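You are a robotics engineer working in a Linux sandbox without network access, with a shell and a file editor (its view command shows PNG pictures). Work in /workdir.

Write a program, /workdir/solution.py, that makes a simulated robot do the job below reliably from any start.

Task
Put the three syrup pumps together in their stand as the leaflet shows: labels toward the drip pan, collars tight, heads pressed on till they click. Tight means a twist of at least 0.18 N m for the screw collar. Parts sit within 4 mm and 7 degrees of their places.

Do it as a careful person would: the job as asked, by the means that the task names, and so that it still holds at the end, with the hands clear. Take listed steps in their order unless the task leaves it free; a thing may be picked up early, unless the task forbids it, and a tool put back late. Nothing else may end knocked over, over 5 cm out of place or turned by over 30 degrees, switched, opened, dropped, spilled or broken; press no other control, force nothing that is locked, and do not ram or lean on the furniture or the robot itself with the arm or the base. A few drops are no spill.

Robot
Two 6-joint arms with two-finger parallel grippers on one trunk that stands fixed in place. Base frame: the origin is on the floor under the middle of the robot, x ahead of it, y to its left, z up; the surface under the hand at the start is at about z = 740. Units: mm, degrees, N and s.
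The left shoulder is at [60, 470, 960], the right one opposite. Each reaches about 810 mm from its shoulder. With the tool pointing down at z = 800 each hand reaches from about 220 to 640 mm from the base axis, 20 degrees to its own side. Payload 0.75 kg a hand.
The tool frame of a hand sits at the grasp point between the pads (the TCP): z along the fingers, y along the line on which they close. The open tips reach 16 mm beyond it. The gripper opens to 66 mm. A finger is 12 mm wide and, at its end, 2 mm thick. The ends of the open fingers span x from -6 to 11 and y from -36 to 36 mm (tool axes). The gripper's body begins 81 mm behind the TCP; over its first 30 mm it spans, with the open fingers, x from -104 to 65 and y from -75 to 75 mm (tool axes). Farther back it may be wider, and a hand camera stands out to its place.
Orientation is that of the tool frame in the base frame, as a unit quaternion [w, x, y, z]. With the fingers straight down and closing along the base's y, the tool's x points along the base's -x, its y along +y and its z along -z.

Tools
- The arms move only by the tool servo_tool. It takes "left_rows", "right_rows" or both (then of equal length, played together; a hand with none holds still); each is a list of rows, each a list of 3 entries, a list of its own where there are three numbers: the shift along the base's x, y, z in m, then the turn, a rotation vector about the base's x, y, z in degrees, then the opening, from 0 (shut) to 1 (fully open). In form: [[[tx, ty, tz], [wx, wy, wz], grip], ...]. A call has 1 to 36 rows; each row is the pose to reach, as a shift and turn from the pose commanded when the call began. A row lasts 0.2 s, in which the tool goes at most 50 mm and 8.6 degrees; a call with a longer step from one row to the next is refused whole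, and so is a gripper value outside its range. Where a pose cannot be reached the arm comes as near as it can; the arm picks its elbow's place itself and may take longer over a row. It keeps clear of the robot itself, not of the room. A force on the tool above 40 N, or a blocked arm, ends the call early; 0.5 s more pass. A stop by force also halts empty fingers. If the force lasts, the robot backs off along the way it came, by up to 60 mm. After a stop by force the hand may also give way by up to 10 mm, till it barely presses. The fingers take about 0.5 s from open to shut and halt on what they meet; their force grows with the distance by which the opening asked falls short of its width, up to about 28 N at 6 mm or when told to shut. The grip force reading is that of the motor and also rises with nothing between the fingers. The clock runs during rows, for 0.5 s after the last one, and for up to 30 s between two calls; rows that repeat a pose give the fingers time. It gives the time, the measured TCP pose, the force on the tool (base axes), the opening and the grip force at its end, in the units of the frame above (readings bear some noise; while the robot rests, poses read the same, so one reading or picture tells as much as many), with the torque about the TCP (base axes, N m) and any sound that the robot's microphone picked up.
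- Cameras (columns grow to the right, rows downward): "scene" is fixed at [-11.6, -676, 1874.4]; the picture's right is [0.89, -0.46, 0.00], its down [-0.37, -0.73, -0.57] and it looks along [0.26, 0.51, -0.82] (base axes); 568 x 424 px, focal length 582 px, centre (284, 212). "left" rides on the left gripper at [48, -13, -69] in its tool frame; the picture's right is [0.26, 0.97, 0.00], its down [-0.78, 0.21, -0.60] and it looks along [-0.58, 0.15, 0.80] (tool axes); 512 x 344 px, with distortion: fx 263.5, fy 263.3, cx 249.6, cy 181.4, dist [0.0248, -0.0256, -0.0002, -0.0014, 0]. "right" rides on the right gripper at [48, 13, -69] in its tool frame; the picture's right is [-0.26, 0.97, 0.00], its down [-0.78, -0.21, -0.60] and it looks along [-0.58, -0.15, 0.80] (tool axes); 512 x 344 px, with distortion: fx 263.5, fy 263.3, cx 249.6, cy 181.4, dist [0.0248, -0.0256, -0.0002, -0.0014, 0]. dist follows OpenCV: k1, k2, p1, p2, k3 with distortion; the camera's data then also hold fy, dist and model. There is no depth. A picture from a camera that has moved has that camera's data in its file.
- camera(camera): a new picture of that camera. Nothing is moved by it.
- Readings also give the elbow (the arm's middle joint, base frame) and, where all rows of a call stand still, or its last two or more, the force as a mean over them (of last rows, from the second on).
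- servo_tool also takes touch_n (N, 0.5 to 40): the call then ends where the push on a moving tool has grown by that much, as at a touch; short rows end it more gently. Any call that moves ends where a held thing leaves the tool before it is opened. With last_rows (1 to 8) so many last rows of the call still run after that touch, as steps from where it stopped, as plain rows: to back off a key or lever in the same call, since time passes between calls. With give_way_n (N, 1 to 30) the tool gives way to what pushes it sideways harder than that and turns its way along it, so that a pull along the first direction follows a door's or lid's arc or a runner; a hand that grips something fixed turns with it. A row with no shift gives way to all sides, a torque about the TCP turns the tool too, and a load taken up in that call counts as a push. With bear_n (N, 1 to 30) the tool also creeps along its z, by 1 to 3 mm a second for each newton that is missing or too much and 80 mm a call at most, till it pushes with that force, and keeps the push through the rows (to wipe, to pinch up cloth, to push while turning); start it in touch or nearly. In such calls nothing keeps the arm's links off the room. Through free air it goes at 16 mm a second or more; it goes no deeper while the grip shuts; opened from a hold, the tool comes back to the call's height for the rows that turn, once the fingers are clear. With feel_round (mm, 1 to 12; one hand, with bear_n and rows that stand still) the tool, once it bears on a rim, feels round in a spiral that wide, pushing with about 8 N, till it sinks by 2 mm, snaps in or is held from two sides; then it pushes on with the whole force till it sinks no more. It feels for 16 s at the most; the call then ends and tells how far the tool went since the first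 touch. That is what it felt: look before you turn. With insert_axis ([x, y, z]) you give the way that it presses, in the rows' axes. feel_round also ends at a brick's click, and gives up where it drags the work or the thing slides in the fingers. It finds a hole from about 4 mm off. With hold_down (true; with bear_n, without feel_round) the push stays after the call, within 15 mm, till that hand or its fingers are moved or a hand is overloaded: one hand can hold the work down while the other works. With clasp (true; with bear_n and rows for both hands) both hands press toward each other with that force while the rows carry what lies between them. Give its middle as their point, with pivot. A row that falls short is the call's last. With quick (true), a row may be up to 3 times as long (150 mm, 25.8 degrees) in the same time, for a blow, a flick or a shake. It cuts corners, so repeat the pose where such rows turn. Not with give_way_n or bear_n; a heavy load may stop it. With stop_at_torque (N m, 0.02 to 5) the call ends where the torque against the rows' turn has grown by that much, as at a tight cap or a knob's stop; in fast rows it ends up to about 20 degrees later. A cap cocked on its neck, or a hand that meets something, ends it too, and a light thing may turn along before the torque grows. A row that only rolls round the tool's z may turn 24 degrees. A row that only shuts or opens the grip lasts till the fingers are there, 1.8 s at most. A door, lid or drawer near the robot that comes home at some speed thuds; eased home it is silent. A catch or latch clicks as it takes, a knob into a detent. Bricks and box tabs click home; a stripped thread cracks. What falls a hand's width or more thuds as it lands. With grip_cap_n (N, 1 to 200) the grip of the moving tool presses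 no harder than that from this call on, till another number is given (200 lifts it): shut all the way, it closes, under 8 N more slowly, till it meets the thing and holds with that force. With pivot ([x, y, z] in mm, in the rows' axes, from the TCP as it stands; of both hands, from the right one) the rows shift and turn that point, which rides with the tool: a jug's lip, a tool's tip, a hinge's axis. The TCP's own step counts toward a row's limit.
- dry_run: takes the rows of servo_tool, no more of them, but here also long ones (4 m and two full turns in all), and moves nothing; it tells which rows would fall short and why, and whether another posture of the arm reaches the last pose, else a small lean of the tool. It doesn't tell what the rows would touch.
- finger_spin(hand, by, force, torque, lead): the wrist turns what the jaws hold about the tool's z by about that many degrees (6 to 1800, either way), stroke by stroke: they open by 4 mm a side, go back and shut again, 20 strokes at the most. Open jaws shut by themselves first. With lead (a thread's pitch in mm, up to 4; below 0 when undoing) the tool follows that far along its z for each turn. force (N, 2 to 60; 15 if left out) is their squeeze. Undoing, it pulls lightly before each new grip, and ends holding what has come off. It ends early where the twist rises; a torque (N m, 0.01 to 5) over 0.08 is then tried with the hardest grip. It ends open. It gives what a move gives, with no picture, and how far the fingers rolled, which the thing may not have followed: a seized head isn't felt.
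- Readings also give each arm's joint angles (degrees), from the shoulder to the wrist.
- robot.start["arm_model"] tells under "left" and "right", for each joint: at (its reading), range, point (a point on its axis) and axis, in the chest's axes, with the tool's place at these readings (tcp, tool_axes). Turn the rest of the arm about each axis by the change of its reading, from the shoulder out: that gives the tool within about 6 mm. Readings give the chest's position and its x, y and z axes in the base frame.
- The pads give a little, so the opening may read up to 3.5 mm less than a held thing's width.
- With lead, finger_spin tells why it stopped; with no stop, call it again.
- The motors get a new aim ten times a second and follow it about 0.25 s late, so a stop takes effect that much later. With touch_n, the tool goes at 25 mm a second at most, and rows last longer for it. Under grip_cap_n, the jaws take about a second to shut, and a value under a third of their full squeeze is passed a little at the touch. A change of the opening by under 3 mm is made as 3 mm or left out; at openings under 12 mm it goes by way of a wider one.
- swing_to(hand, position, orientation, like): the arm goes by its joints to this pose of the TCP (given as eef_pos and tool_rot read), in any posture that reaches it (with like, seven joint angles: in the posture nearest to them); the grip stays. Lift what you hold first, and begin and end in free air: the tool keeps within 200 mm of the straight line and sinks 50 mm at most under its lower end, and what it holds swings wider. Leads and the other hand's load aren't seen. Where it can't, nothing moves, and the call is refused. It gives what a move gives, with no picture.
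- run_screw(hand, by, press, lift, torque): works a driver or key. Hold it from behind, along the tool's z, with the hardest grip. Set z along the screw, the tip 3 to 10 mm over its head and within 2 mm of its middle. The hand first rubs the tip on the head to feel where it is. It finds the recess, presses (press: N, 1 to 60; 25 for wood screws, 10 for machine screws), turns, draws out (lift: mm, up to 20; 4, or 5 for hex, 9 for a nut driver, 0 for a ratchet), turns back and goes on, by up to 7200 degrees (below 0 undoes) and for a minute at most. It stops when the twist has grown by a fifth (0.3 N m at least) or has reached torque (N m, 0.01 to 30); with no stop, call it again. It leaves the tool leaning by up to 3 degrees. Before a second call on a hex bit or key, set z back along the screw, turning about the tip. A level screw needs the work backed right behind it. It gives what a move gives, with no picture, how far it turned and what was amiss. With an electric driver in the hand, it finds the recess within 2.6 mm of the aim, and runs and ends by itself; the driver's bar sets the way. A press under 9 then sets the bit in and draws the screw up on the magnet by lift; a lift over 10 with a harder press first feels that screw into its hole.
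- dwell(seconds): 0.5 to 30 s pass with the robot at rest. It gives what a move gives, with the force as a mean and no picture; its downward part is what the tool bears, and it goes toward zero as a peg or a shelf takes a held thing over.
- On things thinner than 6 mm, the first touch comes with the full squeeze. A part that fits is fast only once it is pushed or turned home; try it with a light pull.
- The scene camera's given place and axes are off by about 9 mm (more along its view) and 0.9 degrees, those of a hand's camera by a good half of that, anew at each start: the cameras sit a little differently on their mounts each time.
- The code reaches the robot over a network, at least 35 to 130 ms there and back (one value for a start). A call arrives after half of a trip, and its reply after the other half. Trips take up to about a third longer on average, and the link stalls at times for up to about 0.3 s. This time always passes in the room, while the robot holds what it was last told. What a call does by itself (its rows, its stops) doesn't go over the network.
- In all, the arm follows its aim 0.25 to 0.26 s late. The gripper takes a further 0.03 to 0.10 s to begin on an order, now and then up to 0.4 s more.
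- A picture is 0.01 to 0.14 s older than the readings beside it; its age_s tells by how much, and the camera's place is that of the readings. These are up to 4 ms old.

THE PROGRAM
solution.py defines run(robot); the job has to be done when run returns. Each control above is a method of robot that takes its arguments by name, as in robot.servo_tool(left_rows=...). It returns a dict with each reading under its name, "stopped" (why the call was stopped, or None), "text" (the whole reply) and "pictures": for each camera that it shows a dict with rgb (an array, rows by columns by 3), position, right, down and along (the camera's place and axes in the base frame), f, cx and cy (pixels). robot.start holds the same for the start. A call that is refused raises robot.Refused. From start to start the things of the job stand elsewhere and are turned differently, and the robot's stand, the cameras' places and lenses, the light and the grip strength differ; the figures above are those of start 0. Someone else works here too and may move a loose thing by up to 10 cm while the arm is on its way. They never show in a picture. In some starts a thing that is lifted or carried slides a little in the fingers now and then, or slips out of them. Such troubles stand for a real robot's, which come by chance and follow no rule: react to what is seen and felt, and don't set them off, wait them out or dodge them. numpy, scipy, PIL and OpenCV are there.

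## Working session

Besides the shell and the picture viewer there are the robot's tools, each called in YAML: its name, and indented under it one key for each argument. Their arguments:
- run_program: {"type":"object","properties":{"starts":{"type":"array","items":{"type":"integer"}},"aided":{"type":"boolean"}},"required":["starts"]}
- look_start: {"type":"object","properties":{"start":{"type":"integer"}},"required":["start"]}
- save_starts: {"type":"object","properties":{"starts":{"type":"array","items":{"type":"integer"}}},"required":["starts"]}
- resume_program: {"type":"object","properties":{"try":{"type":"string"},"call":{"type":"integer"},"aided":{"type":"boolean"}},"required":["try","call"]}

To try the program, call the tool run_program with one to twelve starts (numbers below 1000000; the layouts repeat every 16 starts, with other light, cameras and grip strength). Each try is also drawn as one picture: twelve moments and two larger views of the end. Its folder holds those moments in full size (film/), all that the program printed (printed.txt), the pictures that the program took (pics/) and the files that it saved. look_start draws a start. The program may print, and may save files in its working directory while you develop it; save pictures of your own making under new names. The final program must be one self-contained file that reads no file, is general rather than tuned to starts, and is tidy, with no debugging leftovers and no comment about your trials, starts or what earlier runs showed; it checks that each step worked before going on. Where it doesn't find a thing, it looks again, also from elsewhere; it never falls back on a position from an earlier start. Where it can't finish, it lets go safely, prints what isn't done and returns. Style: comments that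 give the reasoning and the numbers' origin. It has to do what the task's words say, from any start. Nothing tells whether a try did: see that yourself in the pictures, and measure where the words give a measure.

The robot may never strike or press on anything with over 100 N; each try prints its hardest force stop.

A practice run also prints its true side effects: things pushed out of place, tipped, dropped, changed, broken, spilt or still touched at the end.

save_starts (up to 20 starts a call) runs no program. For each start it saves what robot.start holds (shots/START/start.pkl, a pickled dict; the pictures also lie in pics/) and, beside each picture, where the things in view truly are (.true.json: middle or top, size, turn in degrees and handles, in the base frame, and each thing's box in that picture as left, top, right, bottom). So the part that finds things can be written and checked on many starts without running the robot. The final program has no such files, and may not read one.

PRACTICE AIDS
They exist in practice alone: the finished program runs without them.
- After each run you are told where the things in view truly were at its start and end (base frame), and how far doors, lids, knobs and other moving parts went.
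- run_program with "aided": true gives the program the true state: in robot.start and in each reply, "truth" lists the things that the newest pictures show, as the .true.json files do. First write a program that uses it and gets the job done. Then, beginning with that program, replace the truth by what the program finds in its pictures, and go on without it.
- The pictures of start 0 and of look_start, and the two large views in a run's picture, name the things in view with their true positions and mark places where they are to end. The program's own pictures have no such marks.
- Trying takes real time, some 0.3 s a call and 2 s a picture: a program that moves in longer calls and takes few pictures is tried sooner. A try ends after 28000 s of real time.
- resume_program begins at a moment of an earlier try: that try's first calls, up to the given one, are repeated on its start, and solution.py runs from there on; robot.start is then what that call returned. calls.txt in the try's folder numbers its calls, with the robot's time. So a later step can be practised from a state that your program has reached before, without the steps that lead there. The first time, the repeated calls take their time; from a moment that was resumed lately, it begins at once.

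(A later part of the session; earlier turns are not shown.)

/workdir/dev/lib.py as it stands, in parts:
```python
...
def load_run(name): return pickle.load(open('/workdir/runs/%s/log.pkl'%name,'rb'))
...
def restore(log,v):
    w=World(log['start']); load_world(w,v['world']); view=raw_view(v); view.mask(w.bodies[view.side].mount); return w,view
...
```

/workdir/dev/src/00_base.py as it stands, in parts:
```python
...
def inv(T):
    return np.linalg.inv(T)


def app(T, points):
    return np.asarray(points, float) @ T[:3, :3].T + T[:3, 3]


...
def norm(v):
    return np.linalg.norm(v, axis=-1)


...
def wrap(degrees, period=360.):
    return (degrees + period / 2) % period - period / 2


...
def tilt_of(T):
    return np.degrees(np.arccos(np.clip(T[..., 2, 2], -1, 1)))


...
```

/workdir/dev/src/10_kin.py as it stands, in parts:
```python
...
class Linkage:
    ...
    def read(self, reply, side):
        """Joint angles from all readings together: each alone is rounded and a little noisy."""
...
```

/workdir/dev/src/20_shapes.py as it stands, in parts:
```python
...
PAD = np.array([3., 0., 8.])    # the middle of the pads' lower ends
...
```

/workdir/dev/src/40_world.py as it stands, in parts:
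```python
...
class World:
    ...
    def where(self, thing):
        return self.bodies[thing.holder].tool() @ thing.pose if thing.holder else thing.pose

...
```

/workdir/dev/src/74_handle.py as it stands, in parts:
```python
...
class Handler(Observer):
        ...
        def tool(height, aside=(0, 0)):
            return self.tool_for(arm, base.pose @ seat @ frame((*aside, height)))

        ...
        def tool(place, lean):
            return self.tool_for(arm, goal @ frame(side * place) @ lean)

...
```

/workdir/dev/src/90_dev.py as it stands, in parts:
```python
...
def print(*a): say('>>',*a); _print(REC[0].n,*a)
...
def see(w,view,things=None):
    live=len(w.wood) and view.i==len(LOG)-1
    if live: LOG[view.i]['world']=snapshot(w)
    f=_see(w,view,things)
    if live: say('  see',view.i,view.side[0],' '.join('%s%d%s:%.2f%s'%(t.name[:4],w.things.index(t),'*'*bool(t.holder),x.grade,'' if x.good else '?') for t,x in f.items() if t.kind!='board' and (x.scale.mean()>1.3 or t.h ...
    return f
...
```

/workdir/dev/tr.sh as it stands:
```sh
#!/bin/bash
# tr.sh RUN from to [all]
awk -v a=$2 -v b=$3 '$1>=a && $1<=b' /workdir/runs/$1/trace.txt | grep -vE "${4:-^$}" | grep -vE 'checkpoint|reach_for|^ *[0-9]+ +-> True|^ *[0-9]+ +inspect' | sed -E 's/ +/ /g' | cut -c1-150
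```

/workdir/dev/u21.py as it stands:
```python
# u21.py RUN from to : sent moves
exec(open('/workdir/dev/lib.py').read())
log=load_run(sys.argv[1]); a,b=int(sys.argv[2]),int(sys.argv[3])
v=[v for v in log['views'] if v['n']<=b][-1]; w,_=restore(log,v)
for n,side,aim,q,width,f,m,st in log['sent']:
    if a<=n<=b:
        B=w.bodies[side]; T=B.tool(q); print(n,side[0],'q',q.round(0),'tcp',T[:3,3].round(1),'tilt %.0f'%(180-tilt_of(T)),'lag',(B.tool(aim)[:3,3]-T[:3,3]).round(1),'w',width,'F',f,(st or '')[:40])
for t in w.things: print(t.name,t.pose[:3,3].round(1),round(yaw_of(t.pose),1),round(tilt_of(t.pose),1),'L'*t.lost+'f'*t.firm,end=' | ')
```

```bash
cd /workdir/dev; ./tr.sh 029_start26 585 600;  ./tr.sh 029_start26 622 640; python u21.py 029_start26 626 638; echo; ./tr.sh 029_start27 900 922; python u21.py 029_start27 910 922
```

```text
 591 >> trying again: the fingers did not close on the collar
 591 withdraw
 597 see 117 r 
 599 see 118 r 
 599 measure stand0 [0.77 0.76] True [-10.6 -9.5 -0.1 0. 0.1 -10.2] firm
 599 tighten collar9 honey5
 622 >> twist 0.07 [0.12 0.2 0.28]
 626 see 121 r pump8:1.08 pump11:1.12 hone5:0.93
 628 see 122 r stan0:0.82 pump8:1.21 hone5:0.92 must6:0.76 head10:1.02 coll15:1.02
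 628 measure collar9 [0.96] True [-0.7 -0.3 -3.2 1. 1.1 -0.3] 
 628 tie collar9 [0.79 1.2 1.47 0. ] 
 628 STEP molasses head t=1392
 628 fit head pump14 [<0 0 98 y0 t0>]
 628 plan head10 -> [7.22 right 602 0]
 628 take right head10 602
 630 see 123 r stan0:0.83 hone5:0.90 head10:0.93 head13:1.02 coll9:0.91
 632 see 124 r stan0:0.81 hone5:1.02 head10:0.90 head13:1.03
 635 !! [] stopped in row 3 (right hand): the force on the tool passed its limit at 42 N (the readings are from after the stop); the commanded pose is
 635 >> trying again: stopped in row 3 (right hand): the force on the tool passed its limit at 42 N (the readings are from after the stop); the comman
 635 withdraw
 640 see 125 r head10:0.34?
627 r q [ 58.  37.  62. -15.  86.  15.] tcp [367.4 -55.9 923.8] tilt 13 lag [0.3 7.2 3.3] w 66.1 F [4.1, 6.5, 1.0] 
629 r q [ 59.  28. 103. -26.  40.  69.] tcp [345.9 -96.7 811.3] tilt 20 lag [ 1.1  6.7 -4.7] w 66.1 F [0.3, -0.3, 2.4] 
631 r q [ 59.  32. 102. -29.  38.  73.] tcp [349.4 -97.3 787.1] tilt 20 lag [ 3.6 11.6 -1.1] w 40.0 F [-1.9, -4.6, 1.2] 
633 r q [ 58.  33. 101. -31.  38.  74.] tcp [354.9 -97.9 782.9] tilt 21 lag [ -1.1  12.5 -11.5] w 41.2 F [-6.5, -11.9, 17.8] 
634 r q [ 58.  33. 101. -31.  38.  75.] tcp [356.9 -96.2 782.9] tilt 21 lag [ -3.8   6.9 -27.2] w 41.8 F [-10.0, -14.2, 33.7] 
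635 r q [ 58.  33. 101. -31.  38.  74.] tcp [357.6 -96.  783.5] tilt 21 lag [ -9.4   4.6 -41.5] w 40.3 F [-0.6, 1.1, 2.2] stopped in row 3 (right hand): the force
636 l q [  0. -16. 113.  -1.  81.   3.] tcp [ 331.5  472.7 1030.1] tilt 1 lag [ 2.3 -2.6 -0.3] w 66.1 F [0.8, 0.2, -0.1] 
637 r q [ 58.  33. 101. -31.  38.  74.] tcp [357.5 -95.5 783.6] tilt 21 lag [ 0.1 -0.5 -0.1] w 54.2 F [0.9, 0.2, 1.5] 
638 r q [ 59.  32.  97. -28.  44.  72.] tcp [355.7 -87.6 805.2] tilt 20 lag [ 0.9  5.  10.6] w 54.2 F [0.4, 1.2, -3.7] 
stand [391.8  22.8 750.1] 115.4 0.2 f | board [481.3  77.1 749.7] 0.9 0.2  | rack [ 574.2 -186.6  750.6] 91.4 0.7 f | pan [424.2  38.7 758. ] 115.3 0.6 f | grate [424.   39.  762.6] 114.8 0.5 f | honey [398.7 -60.2 758.3] 113.9 0.3 f | mustard [363.9   8.9 759. ] 115.2 0.9 f | molasses [332.1  80.4 759. ] 114.4 0.2 f | pump [398.  -60.6 772. ] 113.7 0.3 f | collar [398.2 -61.  835. ] 113.9 0.5 f | head [350.3 -98.  749.9] 18.0 0.2 f | pump [364.3   8.7 772.1] 114.6 0.8 f | collar [331.2  79.9 835.2] 114.3 0.2 f | head [ 405.5 -189.4  750.2] -89.4 0.2 f | pump [331.9  80.2 772.4] 114.3 0.3 f | collar [364.5   8.9 835. ] 115.6 1.0 f | head [ 503.6 -315.6  750.2] 6.7 0.2 f | 
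 903 settle <500 161 902 y-48 t151> -> True
 904 height head16 -> 7.39
 904 press left pump14 <0 0 98 y0 t0>
 904 height head16 -> 7.39
 905 !! ['heard: snap'] None
 905 let_go left pump14 <0 0 98 y0 t0>
 910 see 184 l pump11:1.05 must6:0.84 coll9:1.05 coll12:1.01 coll15:1.06
 912 see 185 l hone5:1.04 coll9:1.20
 912 measure head16 [0.93 0.93] True [ 0.3 -0.3 -0.5 -2.3 -1. -0.2] 
 912 tie head16 [0.45 0.46 2.53 0.21] 
 912 STEP mustard head t=1894
 912 fit head pump11 [<0 0 98 y0 t0>]
 912 plan head10 -> [10.22 right 580 0]
 912 take right head10 580
 915 see 186 r rack2:0.93 head10:0.96
 917 see 187 r rack2:0.87 head10:1.01
 919 !! [] stopped in row 6 (right hand): the force on the tool passed its limit at 40 N (the readings are from after the stop); the commanded pose is
 919 >> trying again: stopped in row 6 (right hand): the force on the tool passed its limit at 40 N (the readings are from after the stop); the comman
 919 withdraw
911 l q [-47.  34.  58.  20.  84. -83.] tcp [468.4 136.4 971.3] tilt 17 lag [-0.1 -1.7 10.3] w 66.1 F [-5.3, 5.6, -1.1] 
913 l q [ -1. -16. 112.   2.  82.  -6.] tcp [ 333.4  466.  1032.8] tilt 2 lag [-2.   3.6  4.2] w 66.1 F [5.1, -1.5, 2.0] 
914 r q [  22.   32.  103.   47.   49. -111.] tcp [ 430.4 -202.8  810.8] tilt 36 lag [4.6 5.6 0. ] w 66.1 F [-5.1, -2.6, 2.1] 
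916 r q [  22.   35.  102.   49.   47. -114.] tcp [ 437.1 -201.2  788.6] tilt 35 lag [ 6.7  2.3 -0.2] w 40.0 F [-3.3, -1.8, 2.5] 
918 r q [  22.   36.  102.   51.   46. -117.] tcp [ 436.5 -199.   781.3] tilt 36 lag [  4.9  -1.7 -11.2] w 40.9 F [-7.1, -3.4, 15.0] 
919 r q [  22.   37.  102.   52.   47. -118.] tcp [ 437.  -197.4  781.9] tilt 37 lag [  8.7  -4.4 -23.1] w 40.6 F [-1.3, -1.9, 5.3] stopped in row 6 (right hand): the force
920 l q [ -1. -16. 112.   2.  82.  -6.] tcp [ 332.4  466.7 1032.1] tilt 2 lag [-1.1  3.   4.9] w 66.1 F [-0.5, -0.4, -0.2] 
921 r q [  22.   37.  102.   52.   47. -118.] tcp [ 437.5 -197.6  781.8] tilt 37 lag [-0.5  0.2  0.1] w 54.6 F [-1.4, -0.9, 1.2] 
922 r q [  22.   31.  102.   48.   47. -113.] tcp [ 446.8 -197.9  819.7] tilt 36 lag [-0.2  4.1  9.3] w 54.6 F [3.7, 0.1, -4.6] 
stand [425.2 124.4 750.3] -132.9 0.1 f | board [520.6  64.6 749.7] -0.6 0.0  | rack [ 607.7 -200.3  750.3] 90.2 0.4 f | pan [399.1 149.4 758.6] 46.9 0.3 f | grate [399.  149.4 763. ] 47.0 0.1 f | honey [500.8 162.2 758.4] -135.2 0.3 f | mustard [447.  103.9 759. ] -133.4 0.8 f | molasses [394.5  46.8 759.2] -135.3 0.3 f | pump [394.1  46.2 772.9] -135.5 0.4 f | collar [500.  160.6 835.1] -135.1 0.0 f | head [ 438.1 -199.6  750.6] -89.5 0.3 f | pump [447.3 103.8 772.5] -133.6 0.8 f | collar [394.2  47.2 834.7] -135.4 0.2 f | head [ 383.4 -303.9  750. ] -83.0 0.0 f | pump [501.1 161.8 772.1] -135.1 0.1 f | collar [447.5 104.  835.2] -133.5 0.6 f | head [501.4 161.6 869.4] -135.3 1.2 f | 
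```

```bash
cd /workdir/dev; cat > u22.py <<'E'
# heads: true tilt before and after the press
exec(open('/workdir/dev/lib.py').read())
for r in sys.argv[1:]:
    log=load_run(r); V=log['views']; tr=open('/workdir/runs/%s/trace.txt'%r).read().split('\n')
    for l in tr:
        if 'heard: snap' in l:
            n=int(l.split()[0]); before=[v for v in V if v['n']<n][-1]; after=[v for v in V if v['n']>n][:2]
            w,view=restore(log,before); t=next(t for t in w.things if t.holder); w.see(view); B=w.bodies[t.holder]; c=app(w.where(t),(0,-20,11))
            def tru(v):
                hs=[x for x in v['truth'] if 'head' in x['name']]
                x=min(hs,key=lambda x:norm((x['centre']-c)[:2])); return x['tilt'],x['foot_top_z']
            S=[s for s in log['sent'] if before['n']<s[0]<=n+1]
            out=[]
            for s in S[-5:]:
                T=B.tool(s[3])@t.pose; T=inv(w.things[0].pose)@T; out.append('%.1f/%.1f,%.1f/%.0fN'%(T[2,3]-120,*np.degrees(T[:2,2]),s[5][2]))
            h=inv(t.pose); print(r[-2:],n,'lean %.0f'%(180-tilt_of(h)),'close %.0f'%wrap(np.degrees(np.arctan2(h[1,1],h[0,1])),180),'z %.0f'%app(h,PAD)[2],tru(before)[0],'->',tru(after[0]),tru(V[-1])[0],' '.join(out))
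E
python u22.py $(ls ../runs | grep 029_); python u21.py 029_start26 556 592 | cut -c1-140; python - <<'E'
import pickle
log=pickle.load(open('/workdir/runs/029_start26/log.pkl','rb'))
for c in log['calls']:
    if 560<=c[0]<=591: print(c[0],c[1][:5],c[3]['right_moment'],c[3]['right_force'],c[3]['right_joint angles'][-1],(c[3]['stopped'] or '')[:60])
E
```

```text
16 677 lean 11 close -35 z 12 1 -> (1, [869.0, 892.0]) 1 14.7/-0.0,0.1/2N 6.6/0.0,-0.2/8N 0.1/0.1,-0.2/10N 0.5/0.1,-0.3/-0N
16 704 lean 29 close -25 z 10 2 -> (1, [869.0, 892.0]) 1 13.0/0.7,0.0/2N 6.2/1.1,-0.3/5N 4.7/1.5,-0.2/12N 0.3/1.4,-0.3/13N 0.6/1.4,-0.3/-1N
16 758 lean 33 close -26 z 15 5 -> (3, [868.0, 892.0]) 3 15.0/-0.9,0.1/2N 7.3/-0.5,0.2/4N 4.0/-0.6,0.4/12N -0.6/-0.7,0.2/12N -0.6/-0.4,0.4/1N
17 809 lean 27 close -36 z 11 1 -> (1, [869.0, 892.0]) 1 11.3/-0.4,0.0/-0N 7.8/0.6,0.9/8N 4.8/0.9,1.4/14N 0.0/0.6,0.6/13N 0.1/0.9,0.5/-1N
17 877 lean 20 close -23 z 19 2 -> (1, [869.0, 891.0]) 1 12.2/0.0,0.0/2N 6.0/0.5,0.6/5N 4.1/0.5,0.6/13N -0.6/0.7,0.3/14N 1.2/0.4,0.0/-2N
17 931 lean 12 close 24 z 12 2 -> (1, [869.0, 892.0]) 1 6.0/0.3,0.6/4N 2.3/0.1,1.0/14N 2.2/0.2,0.9/14N -1.7/-0.0,0.5/12N -1.9/0.1,0.5/1N
18 851 lean 31 close 26 z 12 6 -> (2, [868.0, 892.0]) 1 6.4/-0.4,0.6/7N 5.0/-0.5,0.7/11N 4.3/-0.3,0.6/13N -0.2/0.2,0.6/14N 0.3/0.4,0.5/-2N
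18 955 lean 13 close 36 z 13 0 -> (0, [869.0, 891.0]) 1 7.6/-1.3,0.1/5N 4.6/-1.4,0.3/12N 4.1/-1.4,0.2/16N -0.3/-1.3,0.1/15N -0.1/-1.3,0.1/2N
19 875 lean 20 close 35 z 13 1 -> (1, [868.0, 891.0]) 1 14.9/0.1,-0.1/2N 7.8/0.8,-0.6/6N 4.6/1.0,-0.9/14N 0.2/0.8,-0.4/12N 0.2/0.7,-0.4/-1N
19 901 lean 10 close 24 z 12 0 -> (0, [869.0, 892.0]) 0 13.3/0.3,0.2/2N 6.6/0.6,0.2/4N 0.9/0.7,-0.0/10N 0.3/0.4,0.0/-0N
19 951 lean 12 close -24 z 11 1 -> (1, [869.0, 892.0]) 1 13.8/1.0,0.0/2N 13.4/0.8,0.3/2N 6.9/1.3,0.0/6N 0.8/1.3,-0.1/10N 0.6/1.3,-0.0/-1N
20 693 lean 42 close 37 z 13 2 -> (2, [868.0, 892.0]) 1 6.9/-0.3,0.5/5N 3.8/-0.5,0.8/12N 3.6/-0.8,0.6/15N -0.5/-0.2,0.5/14N -0.4/-0.2,0.7/0N
20 722 lean 28 close 35 z 14 2 -> (1, [868.0, 892.0]) 1 13.4/-0.2,-0.5/2N 6.9/-0.7,-0.4/5N 3.4/-0.7,-0.2/13N -1.6/-0.3,-0.6/13N -1.6/-0.3,-0.6/2N
20 752 lean 11 close 37 z 12 1 -> (1, [869.0, 892.0]) 1 12.2/-0.3,0.3/2N 7.1/-0.6,0.7/6N 3.6/-0.8,0.8/13N -0.9/-0.5,0.7/12N -0.8/-0.6,0.6/1N
21 669 lean 19 close -36 z 12 0 -> (0, [869.0, 892.0]) 0 12.1/-0.2,-0.1/2N 12.5/0.1,0.2/2N 6.4/0.4,0.7/8N -0.1/0.2,0.7/11N 0.0/0.3,0.5/1N
21 703 lean 12 close 36 z 12 1 -> (1, [869.0, 892.0]) 1 12.7/0.5,-0.4/2N 6.9/0.1,-0.3/6N 5.0/-0.3,-0.1/13N 0.3/0.0,-0.2/14N -0.3/-0.1,-0.3/1N
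21 738 lean 3 close -37 z 10 4 -> (5, [868.0, 897.0]) 5 14.5/0.6,1.2/0N 7.5/0.4,1.4/5N 1.3/0.2,1.5/10N 1.1/0.2,1.4/-0N
23 724 lean 11 close 33 z 12 1 -> (1, [869.0, 892.0]) 1 6.9/-0.6,0.2/5N 5.5/-1.1,0.4/12N 5.4/-1.1,0.4/14N 0.9/-1.0,0.3/17N 1.1/-1.2,0.5/0N
23 755 lean 8 close -29 z 14 8 -> (4, [868.0, 892.0]) 3 6.1/-0.4,0.3/5N 3.7/-0.6,0.4/12N 3.2/-0.5,0.5/14N -1.1/-0.3,0.6/15N -0.9/-0.3,0.6/1N
23 800 lean 12 close 36 z 13 2 -> (2, [869.0, 893.0]) 2 14.7/0.5,-0.3/1N 7.6/0.1,-0.5/5N 1.4/-0.1,-0.6/10N 0.9/-0.2,-0.7/-0N
24 757 lean 21 close -25 z 10 0 -> (1, [869.0, 892.0]) 0 12.9/0.1,-1.0/2N 14.3/0.4,-1.2/1N 5.8/0.1,-0.5/9N 0.3/-0.2,-0.3/12N 0.3/-0.3,-0.3/0N
24 789 lean 19 close 1 z 14 1 -> (0, [869.0, 891.0]) 0 15.2/-0.4,0.1/3N 7.2/-0.5,-0.5/6N 4.0/-0.4,-0.9/14N -0.3/-0.4,-0.4/12N -0.1/-0.4,-0.3/-1N
24 822 lean 10 close -11 z 11 0 -> (0, [869.0, 891.0]) 0 13.0/0.3,-0.3/2N 7.4/0.2,-1.0/7N 3.9/0.3,-1.4/14N -0.3/0.3,-0.9/10N -0.1/0.1,-0.9/1N
26 671 lean 20 close 12 z 13 1 -> (1, [869.0, 892.0]) 0 12.7/-0.2,-0.0/1N 7.2/-0.4,0.7/8N 4.1/-0.3,0.8/13N -0.2/-0.5,0.4/13N -0.6/-0.7,0.4/3N
26 701 lean 28 close 37 z 13 0 -> (1, [869.0, 891.0]) 1 14.1/-0.1,-0.4/2N 7.6/-0.4,0.0/7N 4.2/-0.8,-0.1/14N -0.2/-0.2,-0.4/13N -0.6/-0.2,-0.5/1N
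26 732 lean 1 close 37 z 13 1 -> (1, [869.0, 892.0]) 1 6.3/-0.3,0.2/7N 3.1/-0.8,0.5/15N 3.2/-0.6,0.6/14N -1.0/-0.5,0.2/14N -1.1/-0.8,0.3/2N
27 905 lean 29 close -1 z 11 1 -> (2, [867.0, 892.0]) 2 13.7/0.3,-0.1/2N 14.0/0.3,0.2/2N 7.3/0.0,-0.5/9N 1.2/-0.5,-0.3/11N 1.2/-0.7,-0.2/0N
27 955 lean 60 close -36 z 16 2 -> (5, [868.0, 896.0]) 3 2.1/-0.0,0.8/9N 1.4/-0.2,0.6/11N 0.8/-0.0,0.5/14N -3.1/-0.5,0.4/16N -2.6/0.1,0.2/-1N
27 989 lean 27 close -36 z 12 2 -> (1, [869.0, 892.0]) 1 6.4/-0.0,0.3/6N 4.2/0.0,0.6/12N 3.8/0.1,0.3/13N -0.5/-0.3,0.3/14N -0.2/-0.2,0.2/-0N
29 623 lean 18 close 34 z 13 7 -> (1, [869.0, 892.0]) 1 12.1/0.1,-0.2/2N 6.2/0.6,-0.2/9N 4.3/1.0,-0.2/14N 0.3/0.5,-0.1/14N 0.5/0.5,-0.2/-1N
29 650 lean 28 close 34 z 12 1 -> (1, [869.0, 892.0]) 1 11.1/0.2,0.0/2N 12.7/0.1,-0.2/2N 6.9/1.0,-0.4/8N 0.2/0.9,-0.1/12N 0.2/0.8,-0.0/-0N
29 704 lean 11 close 23 z 13 1 -> (0, [869.0, 892.0]) 0 14.2/0.0,-0.2/2N 6.7/0.5,-0.4/8N 4.8/0.6,-0.5/15N 0.3/0.5,-0.5/16N 0.6/0.4,-0.5/1N
30 802 lean 34 close 25 z 12 2 -> (1, [868.0, 892.0]) 1 11.8/-0.2,-0.5/0N 5.6/-0.7,0.4/6N 4.0/-0.9,0.9/14N -0.8/-0.7,0.1/10N -0.7/-0.8,0.2/-2N
30 834 lean 19 close 37 z 12 1 -> (1, [869.0, 892.0]) 1 13.0/0.1,0.2/1N 6.6/-0.6,0.1/4N 4.1/-0.7,0.3/12N -0.5/-0.6,0.1/14N -0.4/-0.5,0.1/-1N
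30 870 lean 1 close -35 z 12 1 -> (2, [869.0, 893.0]) 2 10.7/0.1,-0.0/3N 15.1/0.0,0.2/2N 6.7/-0.1,0.4/6N 0.5/-0.3,0.6/11N 0.7/-0.4,0.8/3N
556 r q [49. 45. 58. -1. 76. 50.] tcp [424.5 -49.1 861.4] tilt 3 lag [3.6 2.2 6.9] w 34.8 F [5.2, 6.4, 4.8] 
559 r q [ 49.  46.  56.  -3.  79. 148.] tcp [425.3 -51.6 862.2] tilt 2 lag [2.8 4.7 6.1] w 34.8 F [-7.8, -8.8, -0.5] 
562 r q [ 49.  46.  56.  -3.  79. 149.] tcp [426.4 -50.4 862.3] tilt 2 lag [1.7 3.5 5.9] w 49.6 F [0.5, -0.4, 0.4] 
563 r q [49. 46. 57. -0. 78. -6.] tcp [421.4 -49.2 856.7] tilt 3 lag [ 6.7  2.3 11.5] w 49.6 F [-4.1, -3.7, -0.9] 
564 r q [  49.   47.   53.   -3.   81. -159.] tcp [427.7 -50.1 863.3] tilt 1 lag [0.5 3.3 5. ] w 49.6 F [2.0, 3.0, 0.9] 
565 r q [  49.   47.   53.   -3.   81. -159.] tcp [426.5 -49.3 863.4] tilt 1 lag [1.6 2.5 4.8] w 33.3 F [-1.8, -2.4, 0.5] 
566 r q [ 48.  47.  54.  -0.  81. -56.] tcp [427.5 -54.  862.7] tilt 2 lag [0.6 7.2 5.5] w 31.0 F [0.3, -2.0, 5.7] 
569 r q [ 48.  46.  55.  -1.  81. -28.] tcp [425.9 -57.5 862.8] tilt 2 lag [ 2.2 10.7  5.5] w 13.0 F [0.2, -2.8, 8.3] stopped in row 10 (rig
570 r q [ 48.  46.  55.  -1.  81. -27.] tcp [427.4 -59.3 863.5] tilt 2 lag [ 0.7 12.4  4.7] w 0.0 F [-1.5, -4.9, 2.7] 
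573 r q [ 48.  46.  55.  -1.  81. -26.] tcp [428.2 -59.2 863.3] tilt 2 lag [-0.1 12.4  5. ] w 0.0 F [3.3, 0.2, 6.2] 
576 r q [ 48.  46.  55.  -1.  81. -24.] tcp [428.5 -59.3 863.3] tilt 2 lag [-0.4 12.4  4.9] w 0.0 F [-3.1, -6.3, 0.0] 
579 r q [ 48.  46.  55.  -0.  80. -23.] tcp [428.5 -59.1 863.2] tilt 2 lag [-0.4 12.3  5.1] w 0.0 F [3.8, 1.6, 4.6] 
582 r q [48. 44. 60. -1. 77. 83.] tcp [427.2 -60.8 862.4] tilt 2 lag [ 0.9 13.9  5.9] w 0.0 F [1.7, 1.2, 5.6] 
585 r q [ 49.  44.  59.  -3.  78. 149.] tcp [419.3 -57.1 862.8] tilt 1 lag [ 8.9 10.2  5.4] w 0.0 F [-11.6, -14.1, 1.3] 
588 r q [ 49.  44.  58.  -3.  77. 149.] tcp [423.2 -54.  865.4] tilt 2 lag [5.  7.2 2.8] w 50.5 F [-7.4, -8.0, -1.0] 
589 r q [47. 45. 56. -0. 78. -6.] tcp [437.1 -58.3 868.1] tilt 4 lag [-9.  11.4  0.1] w 49.9 F [1.4, -2.0, -0.4] 
590 r q [  49.   47.   55.   -3.   80. -158.] tcp [427.5 -54.3 861.3] tilt 1 lag [0.6 7.5 6.9] w 50.5 F [4.8, 5.1, 0.4] 
591 r q [  49.   47.   55.   -3.   80. -158.] tcp [427.4 -54.3 861.2] tilt 1 lag [0.7 7.5 7. ] w 0.0 F [3.2, 4.3, 0.1] 
592 l q [  0. -16. 113.  -1.  81.   3.] tcp [ 331.5  472.7 1030. ] tilt 1 lag [ 2.3 -2.6 -0.3] w 66.1 F [-0.6, 0.3, -0.2] 
stand [402.6  32.6 750. ] 125.6 0.1 f | board [481.4  77.1 749.7] 0.9 0.2  | rack [ 574.2 -186.5  750.7] 91.5 0.7 f | pan [431.7  54.  758.1
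560 dwell [0.03, -0.04, 0.09] [-6.7, -8.2, -0.5] 148.4 
561 dwell [0.08, -0.05, 0.07] [-6.3, -7.7, 0.1] 148.4 
562 servo [0.05, 0.02, 0.01] [0.5, -0.4, 0.4] 148.8 
563 servo [0.08, -0.02, -0.1] [-4.1, -3.7, -0.9] -6.0 
564 servo [0.01, 0.09, -0.06] [2.0, 3.0, 0.9] -158.7 
565 servo [0.04, -0.08, -0.04] [-1.8, -2.4, 0.5] -159.2 
566 servo [-0.04, 0.16, 0.11] [0.3, -2.0, 5.7] -55.9 
567 dwell [-0.14, 0.22, 0.07] [0.8, -0.3, 4.1] -55.8 
568 dwell [-0.13, 0.22, 0.11] [0.0, -1.4, 2.8] -55.8 
569 servo [-0.27, -0.24, -0.06] [0.2, -2.8, 8.3] -28.1 stopped in row 10 (right hand): the torque grew by the amoun
570 servo [-0.22, 0.01, 0.09] [-1.5, -4.9, 2.7] -27.4 
571 dwell [-0.15, 0.08, 0.09] [-2.2, -4.5, 2.4] -27.4 
572 dwell [-0.16, 0.02, 0.1] [-1.7, -3.5, 2.8] -27.4 
573 servo [-0.06, 0.16, 0.02] [3.3, 0.2, 6.2] -25.8 
574 dwell [-0.08, 0.14, 0.05] [4.0, 1.1, 4.7] -25.7 
575 dwell [-0.07, 0.11, 0.07] [4.6, 1.8, 4.2] -25.7 
576 servo [-0.01, -0.1, 0.07] [-3.1, -6.3, 0.0] -24.3 
577 dwell [0.02, -0.08, 0.1] [-2.9, -6.3, 0.8] -24.3 
578 dwell [-0.03, -0.11, 0.11] [-3.7, -5.4, 0.4] -24.3 
579 servo [-0.2, 0.04, 0.08] [3.8, 1.6, 4.6] -23.2 
580 dwell [-0.12, 0.04, 0.09] [4.3, 2.0, 3.3] -23.1 
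581 dwell [-0.13, 0.02, 0.07] [4.2, 1.1, 4.0] -23.1 
582 servo [-0.16, 0.09, 0.15] [1.7, 1.2, 5.6] 82.6 
583 dwell [-0.15, 0.11, 0.12] [2.3, 0.1, 6.1] 82.7 
584 dwell [-0.04, 0.06, 0.12] [0.5, -1.9, 4.8] 82.7 
585 servo [-0.07, -0.07, 0.1] [-11.6, -14.1, 1.3] 148.8 
586 dwell [-0.03, -0.05, 0.11] [-10.9, -13.8, 0.5] 148.9 
587 dwell [-0.05, -0.02, 0.08] [-11.9, -13.1, 1.7] 148.9 
588 servo [-0.05, -0.01, 0.05] [-7.4, -8.0, -1.0] 149.2 
589 servo [-0.05, -0.03, -0.24] [1.4, -2.0, -0.4] -5.8 
590 servo [-0.01, 0.1, -0.07] [4.8, 5.1, 0.4] -158.1 
591 servo [-0.01, 0.07, -0.1] [3.2, 4.3, 0.1] -158.3 
```

```bash
cd /workdir/dev/src; wc -l *.py; cat 00_base.py 10_kin.py 20_shapes.py
```

```text
   104 00_base.py
    63 10_kin.py
   278 20_shapes.py
   198 30_view.py
   312 40_world.py
   156 45_find.py
   152 50_arm.py
    89 60_plan.py
    64 70_move.py
   181 72_look.py
   236 74_handle.py
   144 76_stand.py
   297 80_job.py
   124 90_dev.py
  2398 total
import itertools

import cv2
import numpy as np
from scipy.linalg import block_diag
from scipy.spatial.transform import Rotation

# --------------------------------------------------------------------------------------
# Poses: 4 x 4 matrices in mm; turns are rotation vectors in degrees
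# --------------------------------------------------------------------------------------
UP = np.array([0., 0., 1.])


def rot(turn):
    return cv2.Rodrigues(np.radians(np.asarray(turn, float)))[0]


def turn_of(R):
    return np.degrees(Rotation.from_matrix(R[..., :3, :3]).as_rotvec())


def spin(axis, degrees):
    """Poses that turn about a coordinate axis (0, 1, 2), one for each angle."""
    a = np.radians(np.asarray(degrees, float))
    T = np.zeros(a.shape + (4, 4)) + np.eye(4)
    i, j = (axis + 1) % 3, (axis + 2) % 3
    T[..., i, i] = T[..., j, j] = np.cos(a)
    T[..., j, i], T[..., i, j] = np.sin(a), -np.sin(a)
    return T


def frame(place=(0, 0, 0), R=None):
    T = np.eye(4)
    T[:3, 3] = place
    if R is not None:
        T[:3, :3] = R
    return T


def upright(x, y, z, yaw=0.):
    return frame((x, y, z)) @ spin(2, yaw)


def inv(T):
    return np.linalg.inv(T)


def app(T, points):
    return np.asarray(points, float) @ T[:3, :3].T + T[:3, 3]


def shifted(T, by):
    T = T.copy()
    T[..., :3, 3] += by
    return T


def raised(T, by):
    return shifted(T, UP * by)


def nudge(T, d):
    """The pose shifted by d[:3] and turned by d[3:] about its own origin (base axes)."""
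    return frame(T[:3, 3] + d[:3], rot(d[3:]) @ T[:3, :3])


def gap(A, B):
    """What nudges B onto A."""
    return np.r_[A[:3, 3] - B[:3, 3], turn_of(A[:3, :3] @ B[:3, :3].T)]


def norm(v):
    return np.linalg.norm(v, axis=-1)


def unit(v):
    return v / np.maximum(norm(v), 1e-9)[..., None]


def wrap(degrees, period=360.):
    return (degrees + period / 2) % period - period / 2


def yaw_of(T):
    return np.degrees(np.arctan2(T[..., 1, 0] - T[..., 0, 1], T[..., 0, 0] + T[..., 1, 1]))


def tilt_of(T):
    return np.degrees(np.arccos(np.clip(T[..., 2, 2], -1, 1)))


def lattice(*axes):
    return np.stack(np.meshgrid(*axes, indexing='ij'), -1).reshape(-1, len(axes))


def carry(offset):
    """How a small shift and turn about one point shows at a point that lies `offset` from it."""
    M = np.eye(6)
    M[:3, 3:] = np.radians(np.cross(np.eye(3), offset).T)
    return M


class Trouble(Exception):
    """A step did not work out; the caller looks again and tries anew, or gives up."""


# --------------------------------------------------------------------------------------
# Arm geometry
# --------------------------------------------------------------------------------------
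class Linkage:
    """Waist, shoulder, elbow and a wrist whose three axes meet, as robot.start describes them.

    The left arm mirrors the right one; its signs are flipped so that one set of formulas serves.
    """
    JOINTS = [0, 1, 3, 4, 5, 6]     # the third of the seven readings is no joint

    def __init__(self, start, side):
        model = start['arm_model'][side]
        points = np.array(model['point'])[self.JOINTS]
        way = np.sign(model['axis'][0][2])
        self.signs = np.array([way, 1, 1, way, 1, way])
        self.range = np.sort(np.array(model['range'])[self.JOINTS] * self.signs[:, None], axis=1)
        self.shoulder = points[1] + start['chest position']
        upper = points[2] - points[1]
        self.lengths = norm(np.array([upper, points[4] - points[2], model['tcp'] - points[4]]))
        heading = spin(2, way * model['at'][0])[:3, 0]
        self.crook = np.degrees(np.arctan2(upper @ heading, upper[2])) - model['at'][1]

    def forward(self, q):
        """Tool pose, and a point on each joint's axis with that axis."""
        waist = frame(self.shoulder) @ spin(2, q[0])
        elbow = waist @ spin(1, q[1] + self.crook) @ frame(UP * self.lengths[0]) @ spin(1, q[2] - self.crook)
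        wrist = elbow @ frame(UP * self.lengths[1]) @ spin(2, q[3])
        tool = wrist @ spin(1, q[4]) @ spin(2, q[5]) @ frame(UP * self.lengths[2])
        links = np.array([waist, waist, elbow, wrist, wrist, tool])
        return tool, links[:, :3, 3], links[np.arange(6), :3, [2, 1, 1, 2, 1, 2]]

    def jacobian(self, q, at=None):
        """Shift (mm) and turn (degrees) of the hand at a point, per degree of each joint."""
        tool, points, axes = self.forward(q)
        at = tool[:3, 3] if at is None else at
        return np.vstack([np.radians(np.cross(axes, at - points)).T, axes.T])

    def inverse(self, T):
        """Joint angles with the elbow up and the wrist bent down; a straight elbow if too far."""
        a, b, c = self.lengths
        w = T[..., :3, 3] - c * T[..., :3, 2] - self.shoulder
        q0 = np.degrees(np.arctan2(w[..., 1], w[..., 0]))
        bend = np.arccos(np.clip(((w * w).sum(-1) - a * a - b * b) / (2 * a * b), -1, 1))
        lean = np.arctan2(norm(w[..., :2]), w[..., 2]) - np.arctan2(b * np.sin(bend), a + b * np.cos(bend))
        q1, q2 = np.degrees(lean) - self.crook, np.degrees(bend) + self.crook
        W = spin(1, -q1 - q2) @ spin(2, -q0) @ T
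        q3 = np.degrees(np.arctan2(W[..., 1, 2], W[..., 0, 2]))
        q5 = np.degrees(np.arctan2(W[..., 2, 1], -W[..., 2, 0]))
        return np.stack([q0, q1, q2, q3, tilt_of(W), q5], -1)

    def read(self, reply, side):
        """Joint angles from all readings together: each alone is rounded and a little noisy."""
        q = np.array(reply[side + '_joint angles'])[self.JOINTS] * self.signs
        tool, points, axes = self.forward(q)
        w, x, y, z = reply[side + '_tool_rot']
        read = frame(reply[side + '_eef_pos'], Rotation.from_quat([x, y, z, w]).as_matrix())
        elbow = self.jacobian(q, points[2])[:3] * [1, 1, 0, 0, 0, 0]
        noise = np.repeat([.04, .04, .2, .06, .2], 3)
        A = np.vstack([np.eye(6), self.jacobian(q), elbow]) / noise[:, None]
        b = np.r_[np.zeros(6), gap(read, tool), reply[side + '_elbow'] - points[2]] / noise
        return q + np.linalg.lstsq(A, b, rcond=None)[0]


# --------------------------------------------------------------------------------------
# The parts: sizes in mm from close-up pictures, z from the foot, the front toward -y
# --------------------------------------------------------------------------------------
class Shape:
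    """The edges that show in a picture, and the solids that hide things or stand in the way."""

    def __init__(self, step, crisp=1., round=False):
        """`step` is the spacing of the edge points, `crisp` the share of them that a picture usually shows."""
        self.step, self.crisp, self.round = step, crisp, round
        self.rows, self.boxes, self.cylinders = [], [], []

    def edge(self, points, along, radius=0., out=(0, 0, 0), side=0, faced=False):
        """A rounded edge is given by its core line, its radius and the way that it faces."""
        ones = np.ones((len(points), 1))
        self.rows.append(np.c_[points, along * ones, out * ones, ones * [radius, side, faced, len(self.rows)]])

    def line(self, a, b, *rounding):
        a, b = np.array(a, float), np.array(b, float)
        n = max(2, int(norm(b - a) / self.step))
        self.edge(a + np.outer((np.arange(n) + .5) / n, b - a), unit(b - a), *rounding)

    def rod(self, a, b, radius):
        for side in (-1, 1):
            self.line(a, b, radius, (0, 0, 0), side)

    def ring(self, r, z, rounded=0., up=1):
        n = max(6, int(2 * r / self.step))
        for third in range(3):
            R = spin(2, (np.arange(n) / n + third) * 120)[:, :3, :3]
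            self.edge(R @ [r - rounded, 0, z - up * rounded], R[:, :, 1], rounded, R @ unit(np.array([1., 0, up])))

    def rectangle(self, a, b, z, x=0, y=0, cut=0, rounded=0., out=1, up=1, faced=False):
        """A wall's top or foot. A faced one shows only while the wall does, as like meets like."""
        a, b, z = a - out * rounded, b - out * rounded, z - up * rounded
        for g in (-1, 1):
            for p, q, way in (((cut - a, g * b), (a - cut, g * b), (0, g)), ((g * a, cut - b), (g * a, b - cut), (g, 0))):
                facing = unit(np.r_[np.multiply(way, out), 0 if faced else up])
                self.line(np.r_[p, z] + (x, y, 0), np.r_[q, z] + (x, y, 0), rounded, facing, 0, faced)

    def solid(self, a, b, z0, z1, x=0, y=0):
        self.boxes.append([[x - a, y - b, z0], [x + a, y + b, z1]])

    def posts(self, a, b, z0, z1, x=0, y=0):
        for g, h in ((-1, -1), (-1, 1), (1, -1), (1, 1)):
            self.line((x + g * a, y + h * b, z0), (x + g * a, y + h * b, z1))

    def block(self, a, b, z0, z1, x=0, y=0):
        self.solid(a, b, z0, z1, x, y)
        self.posts(a, b, z0, z1, x, y)
        self.rectangle(a, b, z0, x, y)
        self.rectangle(a, b, z1, x, y)

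    def walls(self, a, b, thick, z0, z1, x=0, y=0):
        for g in (-1, 1):
            self.solid(thick / 2, b + thick, z0, z1, x + g * (a + thick / 2), y)
            self.solid(a + thick, thick / 2, z0, z1, x, y + g * (b + thick / 2))

    def column(self, r, z0, z1):
        self.cylinders.append((r, z0, z1))
        self.rod((0, 0, z0 + 1), (0, 0, z1 - 1), r)

    def done(self):
        self.rows = np.vstack(self.rows)
        self.boxes = np.array(self.boxes, float).reshape(-1, 2, 3)
        skin = [lattice(*(np.linspace(a, b, int((b - a) / 20) + 2) for a, b in box.T)) for box in self.boxes]
        for r, z0, z1 in self.cylinders:
            rim = spin(2, np.arange(8) * 45)[:, :3, 0] * r
            skin += [rim + UP * z for z in np.linspace(z0, z1, int((z1 - z0) / 20) + 2)]
        self.skin = np.vstack(skin)     # points on the outside
        self.low, self.high = self.skin.min(0), self.skin.max(0)
        self.middle, self.reach = (self.low + self.high) / 2, norm(self.high - self.low) / 2
        return self

    def outline(self, eye):
        """Points on the edges that face the eye, their directions and the edge each belongs to."""
        core, along, out = self.rows[:, :3], self.rows[:, 3:6], self.rows[:, 6:9]
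        radius, side, faced, group = self.rows[:, 9:].T
        sight = eye - core
        sight -= along * (sight * along).sum(1)[:, None]
        lean = (radius / np.maximum(norm(sight), radius + .1))[:, None]
        across = np.cross(along, unit(sight))
        across *= np.where(side, side, np.sign((across * out).sum(1)))[:, None]
        normal = lean * unit(sight) + np.sqrt(1 - lean ** 2) * across
        # A rounded edge is crisp where it is the silhouette, or nearly so, as a glossy face then mirrors
        # the background; face on, only a tight one shows.
        rim = (side != 0) | ((normal * out).sum(1) > np.where(radius < 2, .7, .35))
        points = core + radius[:, None] * np.where(rim[:, None], normal, out)
        keep = (rim | (radius < 2)) & ((unit(sight) * out).sum(1) > 1.25 * faced - 1.01) & ~self.hides(eye, points)
        return points[keep], along[keep], group[keep].astype(int)

    def hides(self, eye, points, grown=-.3):
        """Which points lie behind the solids, as the eye sees them."""
        length = norm(points - eye)
        ray = (points - eye) / length[:, None]
        ray[np.abs(ray) < 1e-9] = 1e-9
        a, b = (self.boxes[:, 0, None] - grown - eye) / ray, (self.boxes[:, 1, None] + grown - eye) / ray
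        spans = list(zip(np.minimum(a, b).max(2), np.maximum(a, b).min(2)))
        for r, z0, z1 in self.cylinders:
            A, B = (ray[:, :2] ** 2).sum(1), ray[:, :2] @ eye[:2]
            half = np.sqrt(np.maximum(B * B - A * (eye[:2] @ eye[:2] - (r + grown) ** 2), 0))
            a, b = (z0 - grown - eye[2]) / ray[:, 2], (z1 + grown - eye[2]) / ray[:, 2]
            spans.append((np.maximum((-B - half) / A, np.minimum(a, b)), np.minimum((half - B) / A, np.maximum(a, b))))
        return np.any([(near < far) & (near < length - 1.2) & (far > 0) for near, far in spans], axis=0)

    def distance(self, points):
        """From each point to the nearest solid; negative inside."""
        flat = norm(points[..., :2])
        overs = [np.maximum(low - points, points - high) for low, high in self.boxes]
        overs += [np.stack([flat - r, np.maximum(z0 - points[..., 2], points[..., 2] - z1)], -1)
                  for r, z0, z1 in self.cylinders]
        return np.min([norm(np.maximum(o, 0)) + np.minimum(o.max(-1), 0) for o in overs], axis=0)


TABLE, BOARD = 740., 750.       # heights of the table and of the work board on it
FLOOR, RIM = 8., 34.            # the stand's plate, and the top of its pockets
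POCKETS = [(-78, 30), (0, 30), (78, 30)]
PAN_PLACE, PAN_FLOOR = (0, -36), 4.
NECK, FLANGE = 90., 76.         # a pump hangs in the neck by the underside of its flange
# Above the bottle's foot: a collar that rests on the thread, one that is tight, a head that has clicked on.
COLLAR_LOOSE, COLLAR_TIGHT, HEAD_ON = 83., 77., 112.


def stand_shape():
    s = Shape(5., .93)
    s.solid(119.5, 69.5, .5, FLOOR - .5)
    s.rectangle(120, 70, FLOOR, cut=2, rounded=1.5)
    s.rectangle(120, 70, 0, cut=2, rounded=1.5, up=-1)
    for x, y in POCKETS:
        s.walls(25.9, 25.9, 5.8, FLOOR, 33.6, x, y)
        s.rectangle(25.7, 25.7, 33.7, x, y)
        s.rectangle(31.8, 31.8, 33.7, x, y)
        s.posts(31.6, 31.6, FLOOR, RIM, x, y)
    s.walls(96, 24.9, 4.6, FLOOR, 13, *PAN_PLACE)
    for z in (8.4, 13.1):
        s.rectangle(95.9, 24.8, z, *PAN_PLACE, out=-1, faced=True)
        s.rectangle(100.7, 29.6, z, *PAN_PLACE, faced=True)
    return s.done()


def bottle_shape():
    s = Shape(2.5, .85)
    r, half, shoulder = 4., 25., 70.
    a = half - r
    s.solid(half - 1, half - 1, 1, shoulder - 1)
    for R in spin(2, [0, 90, 180, 270])[:, :3, :3]:
        s.line(R @ [a, a, r], R @ [a, a, shoulder - r], r, R @ [.707, .707, 0])
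        s.line(R @ [a, -a, r], R @ [a, a, r], r, R @ [.707, 0, -.707])
        s.line(R @ [a, -a, shoulder - r], R @ [a, a, shoulder - r], r, R @ [.707, 0, .707])
    s.cylinders.append((13, shoulder, NECK))
    s.rod((0, 0, 74), (0, 0, 88), 13.9)     # over the thread
    s.ring(13.1, NECK)
    s.ring(8.2, NECK)
    return s.done()


def pan_shape():
    s = Shape(4., .88)
    s.solid(95, 24, 0, 3.5)
    s.walls(93.2, 22.2, 1.6, 0, 19.3)
    for g in (-1, 1):       # its rim is a bead
        s.rod((-90, g * 23, 19.6), (90, g * 23, 19.6), 1.25)
        s.rod((g * 94, -19, 19.6), (g * 94, 19, 19.6), 1.25)
    s.rectangle(95, 24, 0, cut=4, rounded=1.5, up=-1)
    s.rectangle(93, 22, 4.5, cut=4, out=-1, faced=True)
    return s.done()


def grate_shape():
    s = Shape(3., .88)
    s.solid(90, 19.7, 0, 11.5)
    s.posts(90, 19.7, 0, 11.5)
    s.rectangle(90, 19.7, 11.5)
    for y in (-19.7, 19.7):
        s.line((-90, y, .7), (90, y, .7))
    s.solid(13.6, 5.1, 11.5, 27.8)
    s.posts(13.7, 5.2, 12, 27)
    s.rectangle(14, 5.5, 28.2, rounded=1.6)
    return s.done()


def pump_shape():
    s = Shape(1.5, .65, round=True)
    s.column(3.1, 0, 58)
    s.column(7.2, 63, FLANGE)
    s.ring(7.3, 63)
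    s.cylinders.append((12.8, FLANGE, 78))
    s.ring(12.9, 78.1)
    s.column(6.9, 78, 92)
    s.ring(5.5, 94.3)
    s.column(3.5, 94, 108)
    s.ring(3.5, 108, .4)
    return s.done()


def rack_shape():
    s = Shape(4., .75)
    s.block(85, 22, 76, 84)
    s.block(85, 30, 0, 3.5)
    for x in (-81, 81):
        s.solid(4, 22, 4, 76, x)
        s.posts(4, 22, 4, 76, x)
    return s.done()


def collar_shape():
    s = Shape(1.5, .8, round=True)
    s.column(17.9, 0, 18)
    s.ring(18, 0)
    s.ring(17.8, 18)
    s.ring(7.3, 18.4)
    s.ring(14.3, -.4)
    return s.done()


def head_shape():
    s = Shape(1.5, .97)
    s.cylinders += [(12.2, 0, 19.5), (10.5, 19.5, 21.8)]
    s.rod((0, 0, 1), (0, 0, 19), 12.2)
    s.ring(12.2, 0)
    s.ring(12.2, 22, 2.8)
    s.rod((0, -14, 17.1), (0, -44, 17.4), 2.7)
    s.rod((0, -46.5, 15.8), (0, -50, 11.3), 2.6)
    s.solid(2, 20, 15, 19, 0, -32)
    return s.done()


def board_shape():
    s = Shape(10., .8)
    s.solid(150, 400, -10, 0)
    s.rectangle(150, 400, 0)
    return s.done()


SHAPES = {'stand': stand_shape(), 'bottle': bottle_shape(), 'pan': pan_shape(), 'grate': grate_shape(),
          'pump': pump_shape(), 'rack': rack_shape(), 'collar': collar_shape(), 'head': head_shape(),
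          'board': board_shape()}

# The leaflet leans on an easel just behind the board. It is only kept clear of, with room to spare.
EASEL = Shape(100.)
EASEL.block(5, 260, 0, 300)
EASEL.done()
EASEL_PLACE = frame((185, 0, -10)) @ spin(1, 25)

BERTH = Shape(100.)     # the room that a hand needs round a part
BERTH.column(110, -50, 100)
BERTH.done()

# The fingers in the tool frame: a wedge that thickens from its tip up.
TIP = 14.66
PAD = np.array([3., 0., 8.])    # the middle of the pads' lower ends
SECTIONS = np.array([   # height over the tip; x from, to; y from, to (outward from the pad)
    [0, -1.8, 7.97, .05, 2.47],
    [20, -8.8, 12.1, 1.9, 10.9],
    [42, -16.6, 16.6, 4., 20.2],
    [64, -24.3, 24., 6., 26.],
    [80, -30., 28., 7.5, 36.]])


def finger_edges(width):
    """The three crisp edges of each finger, which tie the camera to the fingertips."""
    s = Shape(1.5)
    (_, back, front, inner, outer), (h, back2, front2, inner2, outer2) = SECTIONS[[0, 2]]
    for g in (-1, 1):
        def at(x, y, height):
            return x, g * (width / 2 + y), TIP - height
        s.line(at(back + 1, inner, 0), at(front - 1, inner, 0))
        s.line(at(front, outer, 0), at(front2, outer2, h))
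        s.line(at(back, inner, 0), at(back2, inner2, h))
    s.solid(1, 1, -200, -199)
    return s.done()


def finger_sections(width):
    """Corners of the fingers' cross-sections: finger, section, corner, xyz."""
    return np.array([[[(x, g * (width / 2 + y), TIP - h) for x in (x0, x1) for y in (y0, y1)]
                      for h, x0, x1, y0, y1 in SECTIONS] for g in (-1, 1)])
```

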